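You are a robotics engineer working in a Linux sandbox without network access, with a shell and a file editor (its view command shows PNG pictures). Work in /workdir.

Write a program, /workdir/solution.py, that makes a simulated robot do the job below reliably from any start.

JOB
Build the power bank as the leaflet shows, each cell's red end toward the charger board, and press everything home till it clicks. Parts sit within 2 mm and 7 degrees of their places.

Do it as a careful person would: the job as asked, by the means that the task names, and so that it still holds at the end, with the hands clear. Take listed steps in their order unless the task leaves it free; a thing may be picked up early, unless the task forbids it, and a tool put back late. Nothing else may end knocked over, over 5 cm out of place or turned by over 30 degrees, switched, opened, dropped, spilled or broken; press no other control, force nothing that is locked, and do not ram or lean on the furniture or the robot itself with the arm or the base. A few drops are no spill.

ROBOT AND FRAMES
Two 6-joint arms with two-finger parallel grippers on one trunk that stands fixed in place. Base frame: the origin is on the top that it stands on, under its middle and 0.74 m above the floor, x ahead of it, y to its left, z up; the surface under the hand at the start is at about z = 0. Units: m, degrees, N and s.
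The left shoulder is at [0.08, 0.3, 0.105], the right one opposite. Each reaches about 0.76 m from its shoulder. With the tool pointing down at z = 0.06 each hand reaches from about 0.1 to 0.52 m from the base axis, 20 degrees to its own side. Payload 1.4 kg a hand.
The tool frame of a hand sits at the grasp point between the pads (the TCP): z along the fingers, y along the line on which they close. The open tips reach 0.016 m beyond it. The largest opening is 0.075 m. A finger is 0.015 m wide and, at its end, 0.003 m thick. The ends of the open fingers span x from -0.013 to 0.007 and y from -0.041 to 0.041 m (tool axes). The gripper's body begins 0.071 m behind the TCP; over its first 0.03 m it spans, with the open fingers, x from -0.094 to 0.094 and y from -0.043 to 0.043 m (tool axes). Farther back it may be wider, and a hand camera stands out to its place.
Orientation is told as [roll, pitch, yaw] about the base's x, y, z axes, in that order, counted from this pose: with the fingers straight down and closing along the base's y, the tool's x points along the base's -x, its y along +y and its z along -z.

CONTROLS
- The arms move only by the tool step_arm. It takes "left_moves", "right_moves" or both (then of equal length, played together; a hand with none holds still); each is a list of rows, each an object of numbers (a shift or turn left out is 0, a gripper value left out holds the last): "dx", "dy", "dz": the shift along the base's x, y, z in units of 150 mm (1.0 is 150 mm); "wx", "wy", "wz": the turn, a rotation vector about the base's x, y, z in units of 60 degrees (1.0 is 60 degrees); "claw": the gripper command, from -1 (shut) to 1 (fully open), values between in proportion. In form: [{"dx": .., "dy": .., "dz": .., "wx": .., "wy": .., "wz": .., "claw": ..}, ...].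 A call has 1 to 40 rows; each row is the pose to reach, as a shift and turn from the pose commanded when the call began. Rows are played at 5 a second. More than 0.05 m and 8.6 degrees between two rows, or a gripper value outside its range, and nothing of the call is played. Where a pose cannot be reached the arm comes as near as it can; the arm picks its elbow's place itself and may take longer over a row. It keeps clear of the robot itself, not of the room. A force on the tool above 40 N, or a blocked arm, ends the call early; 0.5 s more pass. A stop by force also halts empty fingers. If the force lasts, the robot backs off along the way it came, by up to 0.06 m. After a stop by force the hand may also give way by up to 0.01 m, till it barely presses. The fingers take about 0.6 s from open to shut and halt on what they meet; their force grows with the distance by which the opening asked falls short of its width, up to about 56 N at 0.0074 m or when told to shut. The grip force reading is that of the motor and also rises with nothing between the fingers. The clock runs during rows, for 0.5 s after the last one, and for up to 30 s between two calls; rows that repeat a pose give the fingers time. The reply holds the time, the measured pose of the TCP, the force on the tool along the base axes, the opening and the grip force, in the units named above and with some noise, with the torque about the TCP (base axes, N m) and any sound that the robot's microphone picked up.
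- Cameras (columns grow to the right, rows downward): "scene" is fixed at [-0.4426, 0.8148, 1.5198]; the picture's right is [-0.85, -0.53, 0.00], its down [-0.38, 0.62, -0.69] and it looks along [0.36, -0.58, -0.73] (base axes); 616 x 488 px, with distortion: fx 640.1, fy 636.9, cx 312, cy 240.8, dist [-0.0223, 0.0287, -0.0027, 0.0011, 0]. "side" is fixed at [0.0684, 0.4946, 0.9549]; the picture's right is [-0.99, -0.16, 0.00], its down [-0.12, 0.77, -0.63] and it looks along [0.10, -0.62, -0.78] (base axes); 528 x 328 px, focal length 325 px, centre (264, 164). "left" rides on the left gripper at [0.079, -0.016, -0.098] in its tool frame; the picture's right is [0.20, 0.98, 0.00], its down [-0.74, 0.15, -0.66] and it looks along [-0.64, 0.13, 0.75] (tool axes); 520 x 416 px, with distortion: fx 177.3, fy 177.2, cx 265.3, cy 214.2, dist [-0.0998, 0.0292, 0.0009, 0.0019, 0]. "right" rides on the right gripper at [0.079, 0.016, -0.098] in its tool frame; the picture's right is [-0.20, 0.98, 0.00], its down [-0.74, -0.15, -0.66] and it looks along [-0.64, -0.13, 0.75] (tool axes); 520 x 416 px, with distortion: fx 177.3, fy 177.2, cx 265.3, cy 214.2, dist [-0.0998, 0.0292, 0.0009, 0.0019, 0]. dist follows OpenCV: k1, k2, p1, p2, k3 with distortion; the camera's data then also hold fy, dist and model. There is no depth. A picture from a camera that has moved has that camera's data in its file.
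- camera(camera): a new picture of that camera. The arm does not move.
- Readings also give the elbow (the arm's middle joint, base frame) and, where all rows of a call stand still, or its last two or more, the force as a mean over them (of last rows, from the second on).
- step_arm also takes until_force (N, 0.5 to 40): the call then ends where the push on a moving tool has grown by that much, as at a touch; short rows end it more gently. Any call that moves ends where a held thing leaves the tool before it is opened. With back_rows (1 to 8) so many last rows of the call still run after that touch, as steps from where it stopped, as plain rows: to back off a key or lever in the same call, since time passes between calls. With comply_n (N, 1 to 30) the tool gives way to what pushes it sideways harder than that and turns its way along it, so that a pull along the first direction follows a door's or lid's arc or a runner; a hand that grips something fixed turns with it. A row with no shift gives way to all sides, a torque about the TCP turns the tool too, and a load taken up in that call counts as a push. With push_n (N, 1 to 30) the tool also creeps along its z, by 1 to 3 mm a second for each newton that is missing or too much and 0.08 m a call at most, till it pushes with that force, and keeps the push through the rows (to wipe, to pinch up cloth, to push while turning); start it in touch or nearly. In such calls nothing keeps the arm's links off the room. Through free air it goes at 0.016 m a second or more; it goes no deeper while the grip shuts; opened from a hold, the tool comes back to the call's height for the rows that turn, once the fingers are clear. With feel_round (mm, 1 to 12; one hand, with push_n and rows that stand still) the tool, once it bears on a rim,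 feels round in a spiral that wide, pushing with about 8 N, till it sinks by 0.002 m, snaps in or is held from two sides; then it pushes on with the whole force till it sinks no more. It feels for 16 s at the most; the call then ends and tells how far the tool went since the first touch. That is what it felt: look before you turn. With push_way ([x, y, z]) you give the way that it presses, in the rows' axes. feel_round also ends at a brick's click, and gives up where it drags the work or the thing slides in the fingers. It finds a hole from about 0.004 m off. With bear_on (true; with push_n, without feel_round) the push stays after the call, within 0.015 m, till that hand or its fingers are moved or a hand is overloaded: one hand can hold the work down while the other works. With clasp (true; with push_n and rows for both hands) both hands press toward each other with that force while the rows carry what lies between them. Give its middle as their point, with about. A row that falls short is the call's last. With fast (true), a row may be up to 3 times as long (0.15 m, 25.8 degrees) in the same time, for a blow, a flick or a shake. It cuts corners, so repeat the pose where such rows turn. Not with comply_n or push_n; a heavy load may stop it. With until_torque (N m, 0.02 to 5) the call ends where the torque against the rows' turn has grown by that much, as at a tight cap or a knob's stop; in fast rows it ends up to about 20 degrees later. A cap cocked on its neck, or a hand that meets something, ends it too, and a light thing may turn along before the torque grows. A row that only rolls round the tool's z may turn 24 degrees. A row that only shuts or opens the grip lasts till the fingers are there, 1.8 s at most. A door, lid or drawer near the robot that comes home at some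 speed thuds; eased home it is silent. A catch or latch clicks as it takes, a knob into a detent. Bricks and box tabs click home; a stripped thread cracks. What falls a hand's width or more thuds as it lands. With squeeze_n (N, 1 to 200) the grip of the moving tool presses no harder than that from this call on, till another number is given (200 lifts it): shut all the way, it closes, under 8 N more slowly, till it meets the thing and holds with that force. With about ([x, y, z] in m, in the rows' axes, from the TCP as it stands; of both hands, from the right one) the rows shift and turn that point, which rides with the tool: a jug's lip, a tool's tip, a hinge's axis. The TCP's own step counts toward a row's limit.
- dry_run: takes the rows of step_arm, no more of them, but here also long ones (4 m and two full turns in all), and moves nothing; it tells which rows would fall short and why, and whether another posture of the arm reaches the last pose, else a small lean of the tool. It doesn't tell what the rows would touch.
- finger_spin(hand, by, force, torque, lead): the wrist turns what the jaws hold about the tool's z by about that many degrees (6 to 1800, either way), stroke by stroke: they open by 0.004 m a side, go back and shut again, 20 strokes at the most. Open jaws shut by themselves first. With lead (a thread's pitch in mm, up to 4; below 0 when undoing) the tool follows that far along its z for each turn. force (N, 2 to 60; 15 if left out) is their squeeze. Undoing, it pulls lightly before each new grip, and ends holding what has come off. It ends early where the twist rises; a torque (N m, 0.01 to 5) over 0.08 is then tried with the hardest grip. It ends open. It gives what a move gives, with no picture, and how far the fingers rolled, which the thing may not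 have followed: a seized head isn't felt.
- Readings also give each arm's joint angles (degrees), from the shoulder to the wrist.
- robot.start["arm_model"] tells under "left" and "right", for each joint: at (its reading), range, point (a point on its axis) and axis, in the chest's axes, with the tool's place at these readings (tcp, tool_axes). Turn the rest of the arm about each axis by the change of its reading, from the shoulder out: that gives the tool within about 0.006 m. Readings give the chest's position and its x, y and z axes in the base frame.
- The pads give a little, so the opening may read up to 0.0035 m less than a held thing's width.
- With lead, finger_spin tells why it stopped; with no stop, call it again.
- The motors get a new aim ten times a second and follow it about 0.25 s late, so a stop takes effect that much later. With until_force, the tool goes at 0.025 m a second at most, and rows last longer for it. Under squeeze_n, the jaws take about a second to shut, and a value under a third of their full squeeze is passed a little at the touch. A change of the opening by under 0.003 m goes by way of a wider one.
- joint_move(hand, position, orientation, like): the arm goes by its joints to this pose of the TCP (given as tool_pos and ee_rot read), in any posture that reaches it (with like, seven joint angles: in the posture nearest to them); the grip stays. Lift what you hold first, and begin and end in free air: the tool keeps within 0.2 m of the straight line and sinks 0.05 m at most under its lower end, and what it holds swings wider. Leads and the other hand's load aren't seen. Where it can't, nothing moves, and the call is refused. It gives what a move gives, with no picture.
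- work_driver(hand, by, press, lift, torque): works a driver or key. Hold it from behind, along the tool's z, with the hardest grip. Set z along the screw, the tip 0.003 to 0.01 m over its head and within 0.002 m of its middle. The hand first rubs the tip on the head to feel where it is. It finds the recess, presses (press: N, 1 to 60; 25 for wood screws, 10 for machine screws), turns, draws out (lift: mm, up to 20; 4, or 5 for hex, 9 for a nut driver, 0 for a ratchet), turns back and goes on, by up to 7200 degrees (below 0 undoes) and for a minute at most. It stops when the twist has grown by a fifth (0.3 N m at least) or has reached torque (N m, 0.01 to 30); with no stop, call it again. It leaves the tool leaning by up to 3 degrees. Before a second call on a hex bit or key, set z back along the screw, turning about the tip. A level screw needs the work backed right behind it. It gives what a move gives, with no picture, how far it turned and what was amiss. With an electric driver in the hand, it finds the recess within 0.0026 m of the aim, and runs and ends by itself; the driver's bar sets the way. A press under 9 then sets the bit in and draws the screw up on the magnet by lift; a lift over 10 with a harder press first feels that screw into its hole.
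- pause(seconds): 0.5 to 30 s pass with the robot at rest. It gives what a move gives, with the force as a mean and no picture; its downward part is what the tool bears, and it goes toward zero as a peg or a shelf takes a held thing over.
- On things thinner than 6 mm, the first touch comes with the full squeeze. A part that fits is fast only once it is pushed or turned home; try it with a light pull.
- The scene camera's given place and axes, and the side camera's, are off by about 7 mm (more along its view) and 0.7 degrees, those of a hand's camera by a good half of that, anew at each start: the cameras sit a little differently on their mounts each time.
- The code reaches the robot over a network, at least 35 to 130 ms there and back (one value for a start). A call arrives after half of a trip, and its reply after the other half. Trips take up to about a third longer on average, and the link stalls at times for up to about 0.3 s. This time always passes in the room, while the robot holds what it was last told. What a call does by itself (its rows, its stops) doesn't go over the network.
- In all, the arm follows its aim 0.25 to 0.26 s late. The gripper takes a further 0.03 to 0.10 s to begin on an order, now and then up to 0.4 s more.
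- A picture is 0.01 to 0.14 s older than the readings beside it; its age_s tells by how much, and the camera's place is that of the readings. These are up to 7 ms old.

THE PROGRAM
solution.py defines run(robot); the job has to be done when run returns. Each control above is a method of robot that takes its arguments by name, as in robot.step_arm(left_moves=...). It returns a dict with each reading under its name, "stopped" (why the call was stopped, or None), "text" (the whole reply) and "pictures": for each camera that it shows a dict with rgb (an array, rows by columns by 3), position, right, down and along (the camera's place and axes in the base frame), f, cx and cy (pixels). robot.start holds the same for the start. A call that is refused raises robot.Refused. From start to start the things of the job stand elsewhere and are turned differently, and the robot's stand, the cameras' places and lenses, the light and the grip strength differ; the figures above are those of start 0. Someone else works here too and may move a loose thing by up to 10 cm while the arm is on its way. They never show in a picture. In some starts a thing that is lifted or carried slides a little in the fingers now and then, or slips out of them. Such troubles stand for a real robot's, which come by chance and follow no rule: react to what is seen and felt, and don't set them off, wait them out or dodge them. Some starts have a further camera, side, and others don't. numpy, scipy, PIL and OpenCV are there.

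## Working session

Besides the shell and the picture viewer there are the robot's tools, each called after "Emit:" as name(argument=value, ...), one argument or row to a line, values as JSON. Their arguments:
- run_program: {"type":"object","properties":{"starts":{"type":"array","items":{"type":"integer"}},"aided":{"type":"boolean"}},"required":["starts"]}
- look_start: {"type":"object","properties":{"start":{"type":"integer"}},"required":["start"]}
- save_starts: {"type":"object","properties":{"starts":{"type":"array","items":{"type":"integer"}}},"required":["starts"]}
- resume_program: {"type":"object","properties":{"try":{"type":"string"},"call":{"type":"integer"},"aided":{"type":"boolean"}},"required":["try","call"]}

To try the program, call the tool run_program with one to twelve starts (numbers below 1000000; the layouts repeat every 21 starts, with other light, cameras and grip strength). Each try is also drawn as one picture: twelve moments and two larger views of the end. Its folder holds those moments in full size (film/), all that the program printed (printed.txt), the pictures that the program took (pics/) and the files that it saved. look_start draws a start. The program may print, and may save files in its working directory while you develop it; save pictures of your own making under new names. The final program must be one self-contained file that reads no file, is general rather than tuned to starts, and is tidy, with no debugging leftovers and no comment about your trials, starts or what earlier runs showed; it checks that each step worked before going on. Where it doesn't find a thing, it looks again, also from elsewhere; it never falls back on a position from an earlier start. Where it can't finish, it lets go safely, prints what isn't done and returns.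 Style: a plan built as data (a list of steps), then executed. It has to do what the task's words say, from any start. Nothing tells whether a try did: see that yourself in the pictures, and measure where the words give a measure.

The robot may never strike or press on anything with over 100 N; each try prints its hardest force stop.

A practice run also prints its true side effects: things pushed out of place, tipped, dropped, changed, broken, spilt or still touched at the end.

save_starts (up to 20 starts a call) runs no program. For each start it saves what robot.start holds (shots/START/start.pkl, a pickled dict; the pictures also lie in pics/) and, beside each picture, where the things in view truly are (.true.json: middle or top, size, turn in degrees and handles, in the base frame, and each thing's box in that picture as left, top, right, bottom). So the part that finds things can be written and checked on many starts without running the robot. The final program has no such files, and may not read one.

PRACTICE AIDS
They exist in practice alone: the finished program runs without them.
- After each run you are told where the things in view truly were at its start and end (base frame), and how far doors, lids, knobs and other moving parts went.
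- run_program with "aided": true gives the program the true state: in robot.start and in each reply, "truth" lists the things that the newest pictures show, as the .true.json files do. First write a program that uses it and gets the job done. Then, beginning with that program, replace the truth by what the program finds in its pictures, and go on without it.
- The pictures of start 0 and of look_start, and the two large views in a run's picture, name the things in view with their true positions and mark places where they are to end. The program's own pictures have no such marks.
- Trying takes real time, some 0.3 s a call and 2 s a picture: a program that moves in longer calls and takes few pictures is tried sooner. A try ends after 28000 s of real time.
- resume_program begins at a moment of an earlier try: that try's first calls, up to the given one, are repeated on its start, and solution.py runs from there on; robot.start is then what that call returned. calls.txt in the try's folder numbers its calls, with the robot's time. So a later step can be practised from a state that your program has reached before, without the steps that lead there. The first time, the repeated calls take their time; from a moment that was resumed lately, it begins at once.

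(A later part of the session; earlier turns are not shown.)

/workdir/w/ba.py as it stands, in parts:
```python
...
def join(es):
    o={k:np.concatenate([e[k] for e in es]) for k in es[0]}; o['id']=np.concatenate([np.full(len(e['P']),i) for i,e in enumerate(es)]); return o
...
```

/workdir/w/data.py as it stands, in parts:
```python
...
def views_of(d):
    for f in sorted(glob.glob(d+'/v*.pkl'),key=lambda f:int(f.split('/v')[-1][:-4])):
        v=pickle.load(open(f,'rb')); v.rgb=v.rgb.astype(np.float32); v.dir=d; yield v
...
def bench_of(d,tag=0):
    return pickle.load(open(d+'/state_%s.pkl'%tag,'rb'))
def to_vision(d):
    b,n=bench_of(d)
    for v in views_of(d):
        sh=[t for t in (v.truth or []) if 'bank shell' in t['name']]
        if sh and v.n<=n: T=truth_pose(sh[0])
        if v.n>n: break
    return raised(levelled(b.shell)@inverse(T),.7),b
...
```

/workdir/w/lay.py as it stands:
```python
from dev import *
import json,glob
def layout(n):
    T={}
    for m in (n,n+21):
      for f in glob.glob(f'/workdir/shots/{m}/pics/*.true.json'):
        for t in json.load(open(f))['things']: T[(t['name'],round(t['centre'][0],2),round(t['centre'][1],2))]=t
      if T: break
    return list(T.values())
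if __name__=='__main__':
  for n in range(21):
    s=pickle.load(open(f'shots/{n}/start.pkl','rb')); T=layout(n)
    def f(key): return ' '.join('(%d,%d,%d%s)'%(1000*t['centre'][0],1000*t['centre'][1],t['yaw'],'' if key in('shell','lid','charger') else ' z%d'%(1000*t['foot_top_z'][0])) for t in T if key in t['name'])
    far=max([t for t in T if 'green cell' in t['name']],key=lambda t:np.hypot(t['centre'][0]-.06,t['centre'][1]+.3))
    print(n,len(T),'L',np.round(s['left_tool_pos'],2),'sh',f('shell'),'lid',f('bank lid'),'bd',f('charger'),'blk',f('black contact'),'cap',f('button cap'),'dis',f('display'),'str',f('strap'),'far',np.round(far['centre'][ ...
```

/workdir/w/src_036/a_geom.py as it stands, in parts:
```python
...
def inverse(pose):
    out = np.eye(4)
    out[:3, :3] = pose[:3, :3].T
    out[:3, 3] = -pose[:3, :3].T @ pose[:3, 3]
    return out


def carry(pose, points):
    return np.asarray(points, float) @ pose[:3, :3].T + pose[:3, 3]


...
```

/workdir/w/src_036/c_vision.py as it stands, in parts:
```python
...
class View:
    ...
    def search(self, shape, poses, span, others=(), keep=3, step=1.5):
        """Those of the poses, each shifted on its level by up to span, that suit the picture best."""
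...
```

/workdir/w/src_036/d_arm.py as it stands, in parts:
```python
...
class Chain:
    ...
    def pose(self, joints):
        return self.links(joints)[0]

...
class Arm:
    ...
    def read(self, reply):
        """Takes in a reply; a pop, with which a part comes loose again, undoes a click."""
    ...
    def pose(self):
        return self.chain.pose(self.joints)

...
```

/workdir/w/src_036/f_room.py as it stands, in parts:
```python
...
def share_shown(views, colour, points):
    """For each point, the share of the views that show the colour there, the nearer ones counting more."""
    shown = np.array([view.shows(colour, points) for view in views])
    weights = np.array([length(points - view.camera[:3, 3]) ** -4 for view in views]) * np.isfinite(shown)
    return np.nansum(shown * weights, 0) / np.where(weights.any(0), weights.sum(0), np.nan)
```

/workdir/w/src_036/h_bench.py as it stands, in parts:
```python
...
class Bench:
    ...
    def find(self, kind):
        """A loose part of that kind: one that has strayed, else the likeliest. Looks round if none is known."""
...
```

```bash
cd /workdir; python - <<'E'
import glob,re,collections
res=collections.defaultdict(list)
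for f in sorted(glob.glob('runs/03[456]_*/log.txt')):
    L=open(f).read().split('\n'); ev=[]
    for i,l in enumerate(L):
        if 'heard' in l and '!!' in l:
            nxt=L[i+1].split(']',1)[1].split() if ']' in L[i+1] else ['?']
            w=nxt[0]
            if w=='push': w='push'+re.search(r'\) ([\d.]+) ',L[i+1]).group(1)
            ev.append(w+('' if 'snap' in l else '?'+l.split('heard')[1][:12]))
        if 'STATE' in l:
            name=l.split('STATE ')[1].split(' shell')[0]
            key='cell' if 'cell' in name else 'strap' if 'strap' in name else name.split()[-1]
            m=re.findall(r'(\w+)\((-?\d+),(-?\d+),(-?\d+) y(-?\d+) t(\d+)\)',l)
            k={'board':'board','cap':'cap','display':'display','lid':'lid','strap':'strap'}.get(key)
            z=[x[3] for x in m if x[0]==k] if k else [x[3] for x in m if x[0] in('cell',)]
            if key!='strip': res[key].append((','.join(ev),max(z) if z else None))
            ev=[]
for k,v in res.items(): print(k,sorted(collections.Counter(v).items(),key=str))
E
```

```text
board [(('', None), 2), (('glide', '13'), 1), (('push4', '13'), 7), (('push8', '13'), 14)]
cap [(('', '11'), 2), (('', '13'), 1), (('', None), 1), (('grip', '22'), 4), (('push11', '20'), 7), (('push13', '20'), 6), (('push9.50', '20'), 1)]
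display [(('', '11'), 2), (('', None), 1), (('glide', '17'), 8), (('push3', '17'), 1), (('push5', '17'), 8), (('push6.50', '17'), 1)]
cell [(('', '13'), 4), (('', '21'), 1), (('glide', '13'), 2), (('push24', '13'), 1), (('push4', '13'), 11), (('push8', '13'), 64)]
strap [(('', '22'), 1), (('glide', '21'), 4), (('push4', '21'), 6), (('push8', '21'), 7)]
lid [(('', '24'), 1), (('glide', '25'), 2), (('push24', '24'), 2)]
```

```bash
cd /workdir; grep -n -B14 -A8 "heard: pop" runs/023_start14/log.txt | cut -c1-200; echo; grep -n -B10 -A6 "heard: pop" runs/029_start15/log.txt | cut -c1-200
```

```text
66-[131 172s]   sight_shell v131  -> True Fit(P(282.2,-310.4,0.6 h-84.4 t0.2) s0.92 v0.83)
67-[131 172s]  align button cap P(0.0,0.0,0.0 h90.0 t0.0)  -> P(264.1,-243.8,19.0 h-174.4 t0.5) 
68-[132 174s]  glide P(264.1,-243.8,19.0 h-174.4 t0.5) pace=4 -> True err [0.83 0.39 2.58 0.15 0.1  0.19] F [1.5 0.1 5.6]
69-[133 175s]   grip 10.40  -> None 10.7
70-[134 177s]   glide P(264.3,-243.7,36.1 h-174.4 t0.5)  -> True err [0.32 0.43 0.   0.04 0.18 0.2 ] F [ 0.3 -0.2 -1.5]
71-[134 177s]  let_go P(264.1,-243.8,19.0 h-174.4 t0.5) 8 1.20  -> None 
72-[134 177s] insert button cap Pick(P(0.0,-0.0,8.0 h120.0 t0.0) y0 w8 o20 c0.2) P(0.0,0.0,0.0 h90.0 t0.0)  -> None 
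73-[135 177s]  sight_shell v135  -> True Fit(P(282.2,-310.7,0.5 h-84.6 t0.3) s0.93 v0.88)
74-[135 177s] inspect button cap  -> [ 0.44  1.21  1.03 -2.33  1.78 -0.42] v135 s1.00 EST (-67.7,-9.7,18.5) y-0 t3 TRUE (-67.3,-12.2,22.0) y117 t0 foot14
75-[136 178s]  glide P(264.5,-243.6,33.3 h-174.6 t0.3) 0  -> True err [ 0.01 -0.14 -0.71 -0.04 -0.28  0.12] F [ 0.7 -0.5 -0.5]
76-[137 181s]  settle P(264.5,-243.6,33.3 h-174.6 t0.3) 1  -> 0.78 err [-0.76  0.18  0.36  0.02  0.03  0.12] F [-0.2 -0.7 -0.5] trim [-0.1   0.01 -0.19  0.02 -0.04 -0.12]
77-[138 183s]    !! None ['heard: snap']
78-[138 183s]  glide P(264.5,-243.6,25.2 h-174.6 t0.3) pace=4 push=4 -> True err [ 1.5   0.11  4.26  0.16 -0.25  0.02] F [-0.3 -0.7  9.5]
79-[139 185s]  glide P(264.5,-243.6,25.2 h-174.6 t0.3) pace=4 push=8 -> True err [ 1.61 -0.11  4.16  0.06 -0.26 -0.08] F [ 0.5 -0.2  9.8]
80:[140 187s]    !! None ['heard: pop']
81-[140 187s]  glide P(264.5,-243.6,25.2 h-174.6 t0.3) pace=4 push=13 -> True err [ 1.72 -0.11  3.56  0.06 -0.26 -0.08] F [ 0.2 -0.1 12.6]
82-[141 189s]  glide P(264.5,-243.6,25.2 h-174.6 t0.3) pace=4 push=19 -> True err [ 1.62 -0.31  3.06  0.06 -0.26  0.02] F [ 0.6 -0.1 19.9]
83-[142 192s]  glide P(264.5,-243.6,25.2 h-174.6 t0.3) pace=4 push=26 -> True err [ 1.01 -0.35  2.64 -0.15 -0.19  0.12] F [ 0.7  0.6 26.2]
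84-[143 193s]  glide P(264.4,-243.6,36.0 h-174.6 t0.3)  -> True err [-1.05 -0.34  0.57 -0.03  0.41  0.12] F [ 0.5  0.4 -0.7]
85-[143 193s] press button cap (0 0 15) (4 8 13 19 26)  -> False 
86-[144 193s]  sight_shell v144  -> True Fit(P(282.0,-310.0,0.4 h-84.2 t0.1) s0.94 v0.84)
87-[144 193s] inspect button cap  -> [ 0.62  1.17  0.8  -0.38 -0.4   1.24] v144 s1.00 EST (-67.8,-10.0,18.3) y1 t1 TRUE (-67.5,-11.0,20.0) y116 t0 foot13
88-[144 193s] === SAVED 2 call 144

1-[244 319s] glide P(283.0,-150.1,32.4 h-178.3 t0.3) 7  -> True err [ 0.83  0.89  0.75  0.22 -0.07  0.07] F [ 0.2 -0.2  2. ]
2-[245 322s] settle P(283.0,-150.1,32.4 h-178.3 t0.3)  -> 0.10 err [-0.09  0.05 -0.54  0.02  0.12  0.16] F [-0.6 -0.8 -0.3] trim [ 0.09 -0.22 -0.04  0.07 -0.04  0.08]
3:[246 324s]    !! None ['heard: pop']
4-[246 324s] glide P(283.0,-150.1,18.4 h-178.3 t0.3) pace=4 -> True err [ 1.31  0.93  3.59  0.22 -0.17  0.17] F [1.1 0.5 2. ]
5-[247 326s] grip 4.30 15  -> None 4.6 at P(284.4,-148.9,22.0 h-178.2 t0.4)
6-[248 327s] grip 0 15  -> None 0.0 at P(284.5,-148.8,21.8 h-178.2 t0.5)
7-[249 328s] glide P(283.0,-150.1,23.4 h-178.3 t0.3) pace=4 -> True err [-0.55  0.23 -0.21  0.12  0.22  0.16] F [ 1.3  0.  -2.1]
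8-[250 328s] [ 1.3  0.  -2.1] TRUE (-52.0,-0.2,16.0) y0 t76 foot12 [[0.29, -0.205, 0.012]]
9-[251 329s] glide P(283.0,-150.1,28.4 h-178.3 t0.3) pace=4 -> True err [0.12 0.38 0.07 0.22 0.13 0.17] F [ 0.2  0.4 -1.2]
```

```bash
cd /workdir; python - <<'E'
import glob,re
for f in sorted(glob.glob('runs/03[456]_*/log.txt')):
    L=open(f).read().split('\n')
    for i,l in enumerate(L):
        if re.search(r'insert button cap.*-> None',l):
            blk=L[i-9:i]
            g=[x for x in blk if 'glide' in x and 'pace=4' in x][-1:]
            gr=[x for x in blk if ' grip ' in x]
            sh=[x for x in blk if 'sight_held' in x]
            print(f[5:16],'SNAP' if any('heard' in x for x in blk) else '    ',re.sub(r'\s+',' ',g[0].split('glide')[1].replace('pace=4 shake=0.60 -> None',''))[:110] if g else None,gr[-1].split('grip')[1][:20] if gr else '',sh[-1][sh[-1].find('TRUE'):] if sh else '')
E
```

```text
034_start10       P(265.9,-258.7,22.0 h-173.1 t0.8) err [ 0.68 -0.22 0.62 -0.01 -0.19 -0.07] F [-1. -0.1 0.1]  11  -> None 10.4 at TRUE (-68.1,-11.6,30.0) y-2 t1 foot22
034_start13       P(277.3,-260.8,21.7 h-166.3 t0.8) err [-0.99 0.66 -0.17 0.13 0.08 0.1 ] F [-1.3 -0.2 0.3]  11  -> None 10.7 at TRUE (-67.8,-11.2,30.0) y141 t2 foot22
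034_start15       P(273.3,-139.3,22.9 h-149.0 t11.0) pace=4 shake=1 -> None err [ 0.86 0.42 2.42 0.21 -0.33 -0.08] F [-0.8 -0.4  11  -> None 10.4 at 
034_start17       P(258.0,-263.7,21.6 h-172.4 t11.7) err [-0.57 0.48 0.07 0.04 0.22 0.19] F [ 0.1 0. -0.8]  11  -> None 11.6 at TRUE (-68.3,-11.6,30.0) y-97 t1 foot22
034_start3/ SNAP  P(282.9,-195.8,24.4 h-153.0 t11.4) err [ 0.89 0.16 2.21 -0.01 0.02 0.11] F [ 0.2 -0.1 0.6]  11  -> None 11.7 at 
034_start5/       P(268.6,-223.4,20.7 h-165.1 t11.0) err [ 0.85 0.12 0.71 -0.01 -0.04 -0.17] F [ 0.5 -0.3 -0.2]  11  -> None 10.9 at TRUE (-68.0,-11.0,29.0) y156 t1 foot21
035_start10       P(267.3,-257.9,21.8 h-172.9 t0.8) err [-0.15 -0.19 0.01 -0.07 0.05 -0.13] F [-0.3 0.7 -0.2]  11  -> None 10.6 at TRUE (-67.1,-11.4,22.0) y-2 t1 foot14
035_start13       P(280.2,-260.4,26.6 h-166.3 t27.3) err [-0.83 0.21 0.79 -0.04 -0.01 -0.12] F [-0.1 -0.1 0.4]  11  -> None 10.8 at TRUE (-68.8,-9.2,27.0) y143 t28 foot18
035_start14       P(267.6,-242.9,23.2 h-160.6 t0.5) err [ 0.76 0.22 0.18 -0.05 -0.01 0.14] F [-0.7 0.9 -0.2]  11  -> None 10.6 at TRUE (-68.0,-11.3,22.0) y129 t1 foot14
035_start15       P(271.4,-139.6,20.7 h-148.9 t11.8) err [-0.59 -0.62 1.48 0.05 0.03 0.03] F [-1.6 -0.3 -0.6]  11  -> None 11.0 at TRUE (-67.4,-11.7,23.0) y-159 t0 foot16
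035_start17       P(258.3,-263.4,23.9 h-172.2 t11.8) err [ 0.03 0.04 1.12 0.03 -0.22 -0.07] F [-0.6 -0.4 -0.6]  11  -> None 10.6 at TRUE (-68.5,-10.4,23.0) y-110 t0 foot16
035_start2/       P(230.2,-204.2,22.3 h-149.4 t12.6) err [ 0.03 -0.04 0.21 -0.03 0.16 0.08] F [-1. -0.3 -0.1]  11  -> None 11.1 at TRUE (-68.2,-11.8,23.0) y-91 t1 foot15
035_start20       P(224.6,-308.5,23.0 h152.2 t0.7) err [-0.05 -0.11 0.4 -0.02 0.13 -0.21] F [-0.1 0.2 0.4]  11  -> None 10.4 at TRUE (-68.8,-11.5,22.0) y-63 t1 foot14
036_start22 SNAP  P(293.9,-403.1,22.1 h149.9 t0.3) err [ 0.61 0.75 0.64 0.04 -0.11 0.31] F [ 0.3 -0.4 0.2]  11  -> None 11.3 at TRUE (-68.2,-12.1,22.0) y23 t0 foot14
036_start24       P(281.1,-197.2,23.3 h-152.5 t11.6) err [ 0.6 0.31 0.57 0.04 -0.08 0.24] F [ 0.5 -0.1 -0.2]  11  -> None 10.4 at TRUE (-67.3,-11.7,22.0) y115 t1 foot14
036_start26       P(268.5,-224.2,22.6 h-164.8 t11.8) err [ 1.05 -0.27 1.23 0.01 -0.21 0.13] F [-0.1 0.7 0.3]  11  -> None 10.6 at TRUE (-67.8,-12.2,22.0) y145 t0 foot14
036_start27       P(29.5,-496.5,20.7 h30.4 t0.7) err [ 0.19 -1.22 0.71 0.05 -0.12 -0.07] F [ 0. -0.1 0.9]  11  -> None 10.4 at TRUE (-67.9,-11.7,21.0) y110 t0 foot14
036_start28       P(262.2,-274.3,22.0 h164.0 t34.2) err [-0.52 0.04 0.36 -0.12 0.23 -0.09] F [-1.1 0. 0.9]  11  -> None 11.4 at TRUE (-68.6,-11.4,22.0) y19 t1 foot14
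036_start29 SNAP  P(247.7,-374.2,22.6 h149.3 t0.5) err [ 0.88 0.26 0.86 0.03 0.03 -0.07] F [-0.1 -0.1 0.9]  11  -> None 10.6 at TRUE (-67.3,-12.0,21.0) y-44 t1 foot14
036_start32       P(167.3,-167.5,23.3 h-123.5 t12.1) err [ 0.37 -0.01 0.31 -0.04 -0.09 -0.09] F [-0.3 0.2 -0.4]  11  -> None 10.6 at TRUE (-67.6,-11.6,22.0) y10 t0 foot14
036_start33 SNAP  P(267.8,-176.8,22.4 h-155.8 t0.4) err [ 0.52 0.92 0.89 0.04 -0.05 -0.02] F [-0.8 -0.8 -0.2]  11  -> None 10.5 at TRUE (-67.3,-11.7,22.0) y-133 t1 foot14
036_start37       P(230.3,-341.3,21.2 h149.8 t0.2) err [-0.47 0.26 0.75 0.18 0.08 0.09] F [-0.6 0.6 -0.4]  11  -> None 10.4 at TRUE (-67.9,-10.3,21.0) y-130 t0 foot14
```

```bash
cd /workdir; cat w/t47.py; cat w/ed.py; cat w/plantest.py; cat w/data.py; cat w/t48.py; ls /tmp/*.pkl
```

```text
from plantest import *
from scipy.optimize import least_squares
b=mock(2); ch=b.arm.told; S=[s for s in pickle.load(open('/tmp/S.pkl','rb')) if s[1] is not None]
L=[ch.links((a+z)/2) for a,z,_,_ in S]; H=np.array([l[0] for l in L]); PT=np.array([l[1] for l in L]); OP=np.array([s[2] for s in S],float); par=np.array([s[3] for s in S])
foot=ch.foot
def seg(p,a,b):
    d=(b-a)[:,None]; s=np.clip(((p-a[:,None])*d).sum(-1)/(d*d).sum(-1),0,1); return length(p-a[:,None]-s[...,None]*d)
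def parts(x,H=H,PT=PT,OP=OP):
    B=x[9:].reshape(-1,4); bx,by,bz,cr,chh,ur,mr,fr,cx=x[:9]
    loc=np.broadcast_to(B[:,:3],(len(H),)+B[:,:3].shape)
    fing=np.array([[(xx,s*(o/2+3),0) for xx in (-7,7) for s in (-1,1)] for o in OP])
    p=np.einsum('nij,nkj->nki',H[:,:3,:3],np.concatenate([loc,fing],1))+H[:,None,:3,3]; r=np.r_[B[:,3],[fr]*4]
    q=p-foot
    d=np.stack([np.abs(q[...,0]-cx)-bx,np.abs(q[...,1])-by,q[...,2]-bz],-1); plate=length(np.maximum(d,0))+np.minimum(d.max(-1),0)
    col=length(np.stack([q[...,0],q[...,1],np.maximum(q[...,2]-chh,0)],-1))-cr
    up=seg(p,PT[:,1],PT[:,2])-ur
    mast=length(p[...,:2])-mr
    return np.stack([plate,col,up,mast],1)-r
def gap(x): return parts(x).min((1,2))
x0=np.r_[36,100,20,35,70,27,62,10,0, np.array([(77,16,-100,30),(-17,36,-80,40),(-17,-36,-80,40),(-15,45,-55,25),(-15,-45,-55,25),(-45,0,-110,30)]).ravel()]
if __name__=='__main__':
  best=None
  for trial in range(4):
    xs=x0+np.random.default_rng(trial).normal(0,4*(trial>0),len(x0)); xs[2]=[20,65,40,90][trial]
    r=least_squares(lambda x:np.r_[gap(x),(x-x0)*.05],xs,loss='soft_l1',f_scale=3,max_nfev=60)
    g=gap(r.x); print(trial,round(r.cost),np.percentile(g,[1,5,25,50,75,95,99]).round(1),r.x[:9].round())
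    if best is None or r.cost<best.cost: best=r
  x=best.x; print(x[9:].reshape(-1,4).round()); P=parts(x); k=P.reshape(len(P),-1).argmin(1); print(np.bincount(k,minlength=P[0].size).reshape(P.shape[1:]))
  g=gap(x); print('worst lenient'); 
  for i in np.argsort(-g)[:10]: print(g[i].round(),par[i].round(),H[i][:3,3].round(),OP[i])
  np.save('/tmp/x.npy',x)
def sub(f,a,b):
    f='/workdir/src/'+f; s=open(f).read(); assert s.count(a)==1,(f,a,s.count(a)); open(f,'w').write(s.replace(a,b))
def between(f,a,b,new):
    f='/workdir/src/'+f; s=open(f).read(); i=s.index(a); j=s.index(b,i) if b else len(s); open(f,'w').write(s[:i]+new+s[j:])
from lay import *
NAME={'shell':'shell','lid':'bank lid','cell':'green cell','strap':'strap','board':'charger','display':'display','cap':'button cap','red strip':'red contact','yellow strip':'yellow contact','black strip':'black contact'}
def tp(kind,t):
    P=truth_pose(t)
    if kind=='cap' and t['tilt']>80: P=frame(1000*np.array(t['centre']),(0,0,t['yaw']))@FALLEN@frame((0,0,-7.5))
    if kind=='cell': P[2,3]=1000*t['centre'][2]
    return P
class R: pass
def mock(n):
    s=pickle.load(open(f'/workdir/shots/{n}/start.pkl','rb')); T=layout(n); r=R(); r.start=s; b=Builder(r,make_plan()); b.can_reach=lambda *a,**k:True; room=b.room
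    dy={2:50,6:100,7:100,11:100,12:50,15:100,19:50,20:100}.get(n,0); dx=-50 if n in (2,19) else 0
    room.wall=frame((300,-748+dy,0),(0,0,-90)); room.stand=frame((530+dx,-300+dy,0)); room.leaflets=np.r_[-260:170:10,340:700:10].astype(float)
    parts=[Part(k,raised(tp(k,t),.7),1) for k in NAME for t in T if NAME[k] in t['name']]; b.shell=parts[0].pose; b.loose=parts[1:]
    b.bare=(TABLE[...,0]<525+dx)&(TABLE[...,1]>-745+dy)&(TABLE[...,1]<-20)&(length(TABLE-b.arm.chain.foot)>70)
    for p in parts: b.bare&=SHAPES[p.kind].distance(carry(inverse(p.pose),TABLE+(0,0,p.middle[2])))>{'lid':16,'board':14,'strap':12}.get(p.kind,22 if 'strip' in p.kind else 2)
    return b
if __name__=='__main__':
  for n in map(int,sys.argv[1:] or range(21)):
    b=mock(n); t0=time.time(); out=[]
    if not b.is_handy(b.shell,2.6):
        b.find_shell=lambda:None; c=b.choose_shell(None); P=b.resting_place(None,c[0],c[2].hold,c[2].grip) if c else None
        out.append('SHELL '+(str(offset(P,b.shell).round()[[0,1,5]])+str(c[2].reach[:3,3].round()) if c else 'STUCK')+'%.0fs'%(time.time()-t0)); b.shell=P if c else b.shell
    for step in make_plan():
        mine=sorted([p for p in b.loose if p.kind==step.kind],key=lambda p:length(p.pose[:2,3]-b.shell[:2,3]))
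        if not mine: out.append(step.kind+':-'); continue
        p=mine[0]; o=b.options(p,step); V=b.vantages(p,[]); b.loose.remove(p)
        tl=lambda pk:round(angle_between(pk.reach[:3,2],-UP)); nv='' if len(V)>5 else '/V%d'%len(V)
        if o and not o[0][1]: out.append('%s%s%s'%(step.kind[:2],'/t%d'%tl(o[0][0]) if tl(o[0][0]) else '',nv))
        else: out.append('%s:%s%s'%(step.kind[:3].upper(),'STAGE%d/t%d'%(o[0][1],tl(o[0][0])) if o else 'NONE%s'%p.pose[:2,3].round(),nv))
        b.seated.append(Part(step.kind,frame(step.place)))
    print(n,'%.0fs'%(time.time()-t0),' '.join(out),flush=True)
from show import *
from hook import NAME
def views_of(d):
    for f in sorted(glob.glob(d+'/v*.pkl'),key=lambda f:int(f.split('/v')[-1][:-4])):
        v=pickle.load(open(f,'rb')); v.rgb=v.rgb.astype(np.float32); v.dir=d; yield v
def tpose(kind,t):
    P=truth_pose(t)
    if kind=='cell': P[2,3]=1000*t['centre'][2]
    return P
def bench_of(d,tag=0):
    return pickle.load(open(d+'/state_%s.pkl'%tag,'rb'))
def to_vision(d):
    b,n=bench_of(d)
    for v in views_of(d):
        sh=[t for t in (v.truth or []) if 'bank shell' in t['name']]
        if sh and v.n<=n: T=truth_pose(sh[0])
        if v.n>n: break
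    return raised(levelled(b.shell)@inverse(T),.7),b
def true_parts(v,M,kind): return [M@tpose(kind,t) for t in (v.truth or []) if NAME[kind] in t['name'] and (t['tilt']<10 or kind=='cell')]
from data import *
ims=[]
for d,tag in (('036_start21',0),('036_start29',11),('036_start30',0),('036_start27',0)):
    b,n=bench_of('/workdir/runs/'+d,tag); img=np.repeat(b.bare.T[::-1,:,None]*np.uint8(200),3,2); img=cv2.resize(img,None,fx=2.5,fy=2.5,interpolation=0)
    px=lambda p:np.c_[(p[:,0]+62)/2,(97-p[:,1])/2].astype(np.int32)
    for p in b.loose+[Part('shell',b.shell)]: cv2.polylines(img,[cv2.convexHull(px(carry(p.pose,SHAPES[p.kind].corners)))],True,(0,0,255),1)
    for q in px(carry(b.room.stand,[(0,y,0) for y in b.room.leaflets])): cv2.circle(img,tuple(q.tolist()),2,(255,0,0),-1)
    ims.append(img)
cv2.imwrite('/workdir/w/a.png',np.hstack(ims))
/tmp/S.pkl
/tmp/black.pkl
/tmp/caldata.pkl
/tmp/t3.pkl
/tmp/v12.pkl
/tmp/vall.pkl
```

```bash
cd /workdir; grep -h "?? dry" runs/036_*/log.txt | sed -E 's/^\[[^]]*\] *//; s/[0-9]+(\.[0-9]+)?/N/g' | sort | uniq -c | sort -rn | head -12 | cut -c1-330; grep -h "?? dry" runs/036_start22/log.txt | head -3; grep -h "?? dry" runs/036_start40/log.txt | head -3
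```

```text
   2605 ?? dry N right hand would fall short: row N, N, N, N, N, N (row N: the arm would meet the robot's body; short by N m and N degrees; no clear posture reaches the last pose from here)
   2175 ?? dry N right hand would fall short: row N, N, N, N, N, N, N, N (row N: the arm would meet the robot's body; short by N m and N degrees; no clear posture reaches the last pose from here)
   2020 ?? dry N right hand would fall short: row N, N, N, N, N (row N: the arm would meet the robot's body; short by N m and N degrees; no clear posture reaches the last pose from here)
   1820 ?? dry N right hand would fall short: row N, N, N, N, N, N, N (row N: the arm would meet the robot's body; short by N m and N degrees; no clear posture reaches the last pose from here)
   1025 ?? dry N right hand would fall short: row N, N, N, N, N, N, N, N, N (row N: the arm would meet the robot's body; short by N m and N degrees; no clear posture reaches the last pose from here)
    719 ?? dry N right hand would fall short: row N, N, N, N (row N: the arm would meet the robot's body; short by N m and N degrees; no clear posture reaches the last pose from here)
    388 ?? dry N right hand would fall short: row N, N, N, N, N, N, N, N, N, N (row N: the arm would meet the robot's body; short by N m and N degrees; no clear posture reaches the last pose from here)
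    199 ?? dry N right hand would fall short: row N, N, N, N, N, N (row N: the arm would meet the robot's body; short by N m and N degrees; no clear posture reaches the last pose from here; it does with the tool turned by [N, N,
    190 ?? dry N right hand would fall short: row N, N, N (row N: the arm would meet the robot's body; short by N m and N degrees; no clear posture reaches the last pose from here)
    182 ?? dry N right hand would fall short: row N, N, N, N, N (row N: the arm would meet the robot's body; short by N m and N degrees; no clear posture reaches the last pose from here; it does with the tool turned by [N, N, -N.
    178 ?? dry N right hand would fall short: row N (row N: the arm would meet the robot's body; short by N m and N degrees; no clear posture reaches the last pose from here; it does with the tool turned by [-N, N, -N] degrees about
    140 ?? dry N right hand would fall short: row N, N, N, N (row N: the arm would meet the robot's body; short by N m and N degrees; no clear posture reaches the last pose from here; it does with the tool turned by [N, -N, N] d
[40 32s]    ?? dry 10 right hand would fall short: row 10 (row 10: the arm would meet the robot's body; short by 0.011 m and 3.0 degrees; no clear posture reaches the last pose from here; it does with the tool turned by [-8.0, 11.0, -5.0] degrees about
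[41 32s]    ?? dry 16 right hand would fall short: row 16 (row 16: the arm would meet the robot's body; short by 0.008 m and 2.0 degrees; no clear posture reaches the last pose from here; it does with the tool turned by [-8.0, 11.0, -5.0] degrees about
[42 32s]    ?? dry 19 right hand would fall short: row 19 (row 19: the arm would meet the robot's body; short by 0.009 m and 2.0 degrees; no clear posture reaches the last pose from here; it does with the tool turned by [-8.0, 11.0, -5.0] degrees about
[192 223s]    ?? dry 10 right hand would fall short: row 3, 4, 5, 6, 7, 8, 9, 10 (row 3: the arm would meet the robot's body; short by 0.01 m and 8.0 degrees; no clear posture reaches the last pose from here)
[193 223s]    ?? dry 23 right hand would fall short: row 16, 17, 18, 19, 20, 21, 22, 23 (row 16: the arm would meet the robot's body; short by 0.011 m and 1.0 degrees; no clear posture reaches the last pose from here)
[194 223s]    ?? dry 24 right hand would fall short: row 17, 18, 19, 20, 21, 22, 23, 24 (row 17: the arm would meet the robot's body; short by 0.016 m and 4.0 degrees; no clear posture reaches the last pose from here)
```

```bash
cd /workdir/w; cat > t49.py <<'E'
from data import *
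import sys
for d in sorted(glob.glob('/workdir/runs/03[56]_start*')):
    try: b,n=bench_of(d)
    except Exception as e: print(d,e); continue
    V=[v for v in views_of(d) if v.n<=n]
    for v in V: v.hand=b.arm.chain.pose(v.joints); v.mount=b.mount
    V=V[:40]
    st=b.room.stand; along=np.arange(-400,300,10.0)
    S=share_shown(V,'table',carry(st,[(x,y,0) for y in along for x in range(10,71,10)])).reshape(len(along),-1)
    ch=lambda a:''.join(a)
    T={t['name']:t for v in V for t in (v.truth or []) if 'leaflet' in t['name'] or 'instruction' in t['name']}
    M,_=to_vision(d)
    tr=[]
    for t in T.values():
        c=carry(inverse(st)@M,1000*np.array(t['centre'])); tr.append((round(c[1]-500*max(t['size'])),round(c[1]+500*max(t['size']))))
    print(d[-11:],st[:2,3].round(),tr)
    print('  old ',ch('#' if y in b.room.leaflets else '.' for y in along))
    print('  cnt ',ch('?' if np.isnan(r).all() else str(int((r>.6).sum())) for r in S))
E
python t49.py
```

```text
/workdir/runs/035_start0 [Errno 2] No such file or directory: '/workdir/runs/035_start0/state_0.pkl'
/035_start1 [ 528. -292.] []
  old  ................############################################..........
  cnt  7777777777777763000000000000000000000000000000000000000000003577777777
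035_start10 [ 524. -300.] []
  old  ................############################################..........
  cnt  7777777777777762000000000000000000000000000000000000000000001467777777
035_start13 [ 532. -300.] []
  old  ................############################################..........
  cnt  7777777777777632000000000000000000000000000000000000000000001467777777
035_start14 [ 528. -292.] []
  old  ...............#############################################..........
  cnt  7777777777777731000000000000000000000000000000000000000000003677777777
035_start15 [ 524. -284.] []
  old  ...........................###########################################
  cnt  5431777777777777777777777631000000000000000000000000000000000000000000
035_start17 [ 536. -300.] []
  old  ......................#############################################...
  cnt  7777777777777777777742000000000000000000000000000000000000000000001357
/035_start2 [ 468. -286.] []
  old  ........#######.........#############################################.
  cnt  7777777744333446777776310000000000000000000000000000000000000000000014
035_start20 [ 508. -284.] []
  old  ....#.....................############################################
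  cnt  4454177777777777777777764200000000000000000000000000000000000000000000
/workdir/runs/035_start6 [Errno 2] No such file or directory: '/workdir/runs/035_start6/state_0.pkl'
/035_start7 [ 532. -292.] []
  old  ###.##...................#############################################
  cnt  0103017777777777777777775200000000000000000000000000000000000000000000
/035_start9 [ 500. -315.] []
  old  .......................############################################...
  cnt  7777777777777777777765310000000000000000000000000000000000000000101246
036_start21 [ 484. -300.] []
  old  ......#################################################...............
  cnt  7777771004310000000000000000000000000000000000000000000173547777777777
036_start22 [ 528. -292.] []
  old  ................############################################..........
  cnt  7777777777777763000000000000000000000000000000000000000000002477777777
036_start24 [ 540. -292.] []
  old  ..................#############################################.......
  cnt  7777777777777777521000000000000000000000000000000000000000000011346777
036_start26 [ 512. -292.] []
  old  ................############################################..........
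  cnt  7777777777777651000000000000000000000000000000000000000000002667777777
036_start27 [ 492. -308.] []
  old  ##..............................######################################
  cnt  3577466777777777777766543447776510000000000000000000000000000000000000
036_start28 [ 532. -300.] []
  old  ..........................############################################
  cnt  5543123777777777777777776410000000000000000000000000000000000000000000
036_start29 [ 512. -308.] []
  old  ............###################################################.......
  cnt  7777777777765555530000000000000000000000000000000000000000000025657777
036_start30 [ 500. -315.] []
  old  ......................#############################################...
  cnt  7777777777777777777643100000000000000000000000000000000000000000000235
036_start32 [ 496. -292.] []
  old  .........................#############################################
  cnt  6654577777777777777777753100000000000000000000000000000000000000000001
036_start33 [ 515. -268.] []
  old  ...............#############################################..........
  cnt  7777777777765320000000000000000000000000000000000000000000015677777777
036_start37 [ 524. -292.] []
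  old  ................############################################..........
  cnt  7776455777777773000000000000000000000000000000000000000000002445777777
036_start40 [ 492. -300.] []
  old  #....................#############################################....
  cnt  0777777777777777776420000000000000000000000000000000000000000000014777
```

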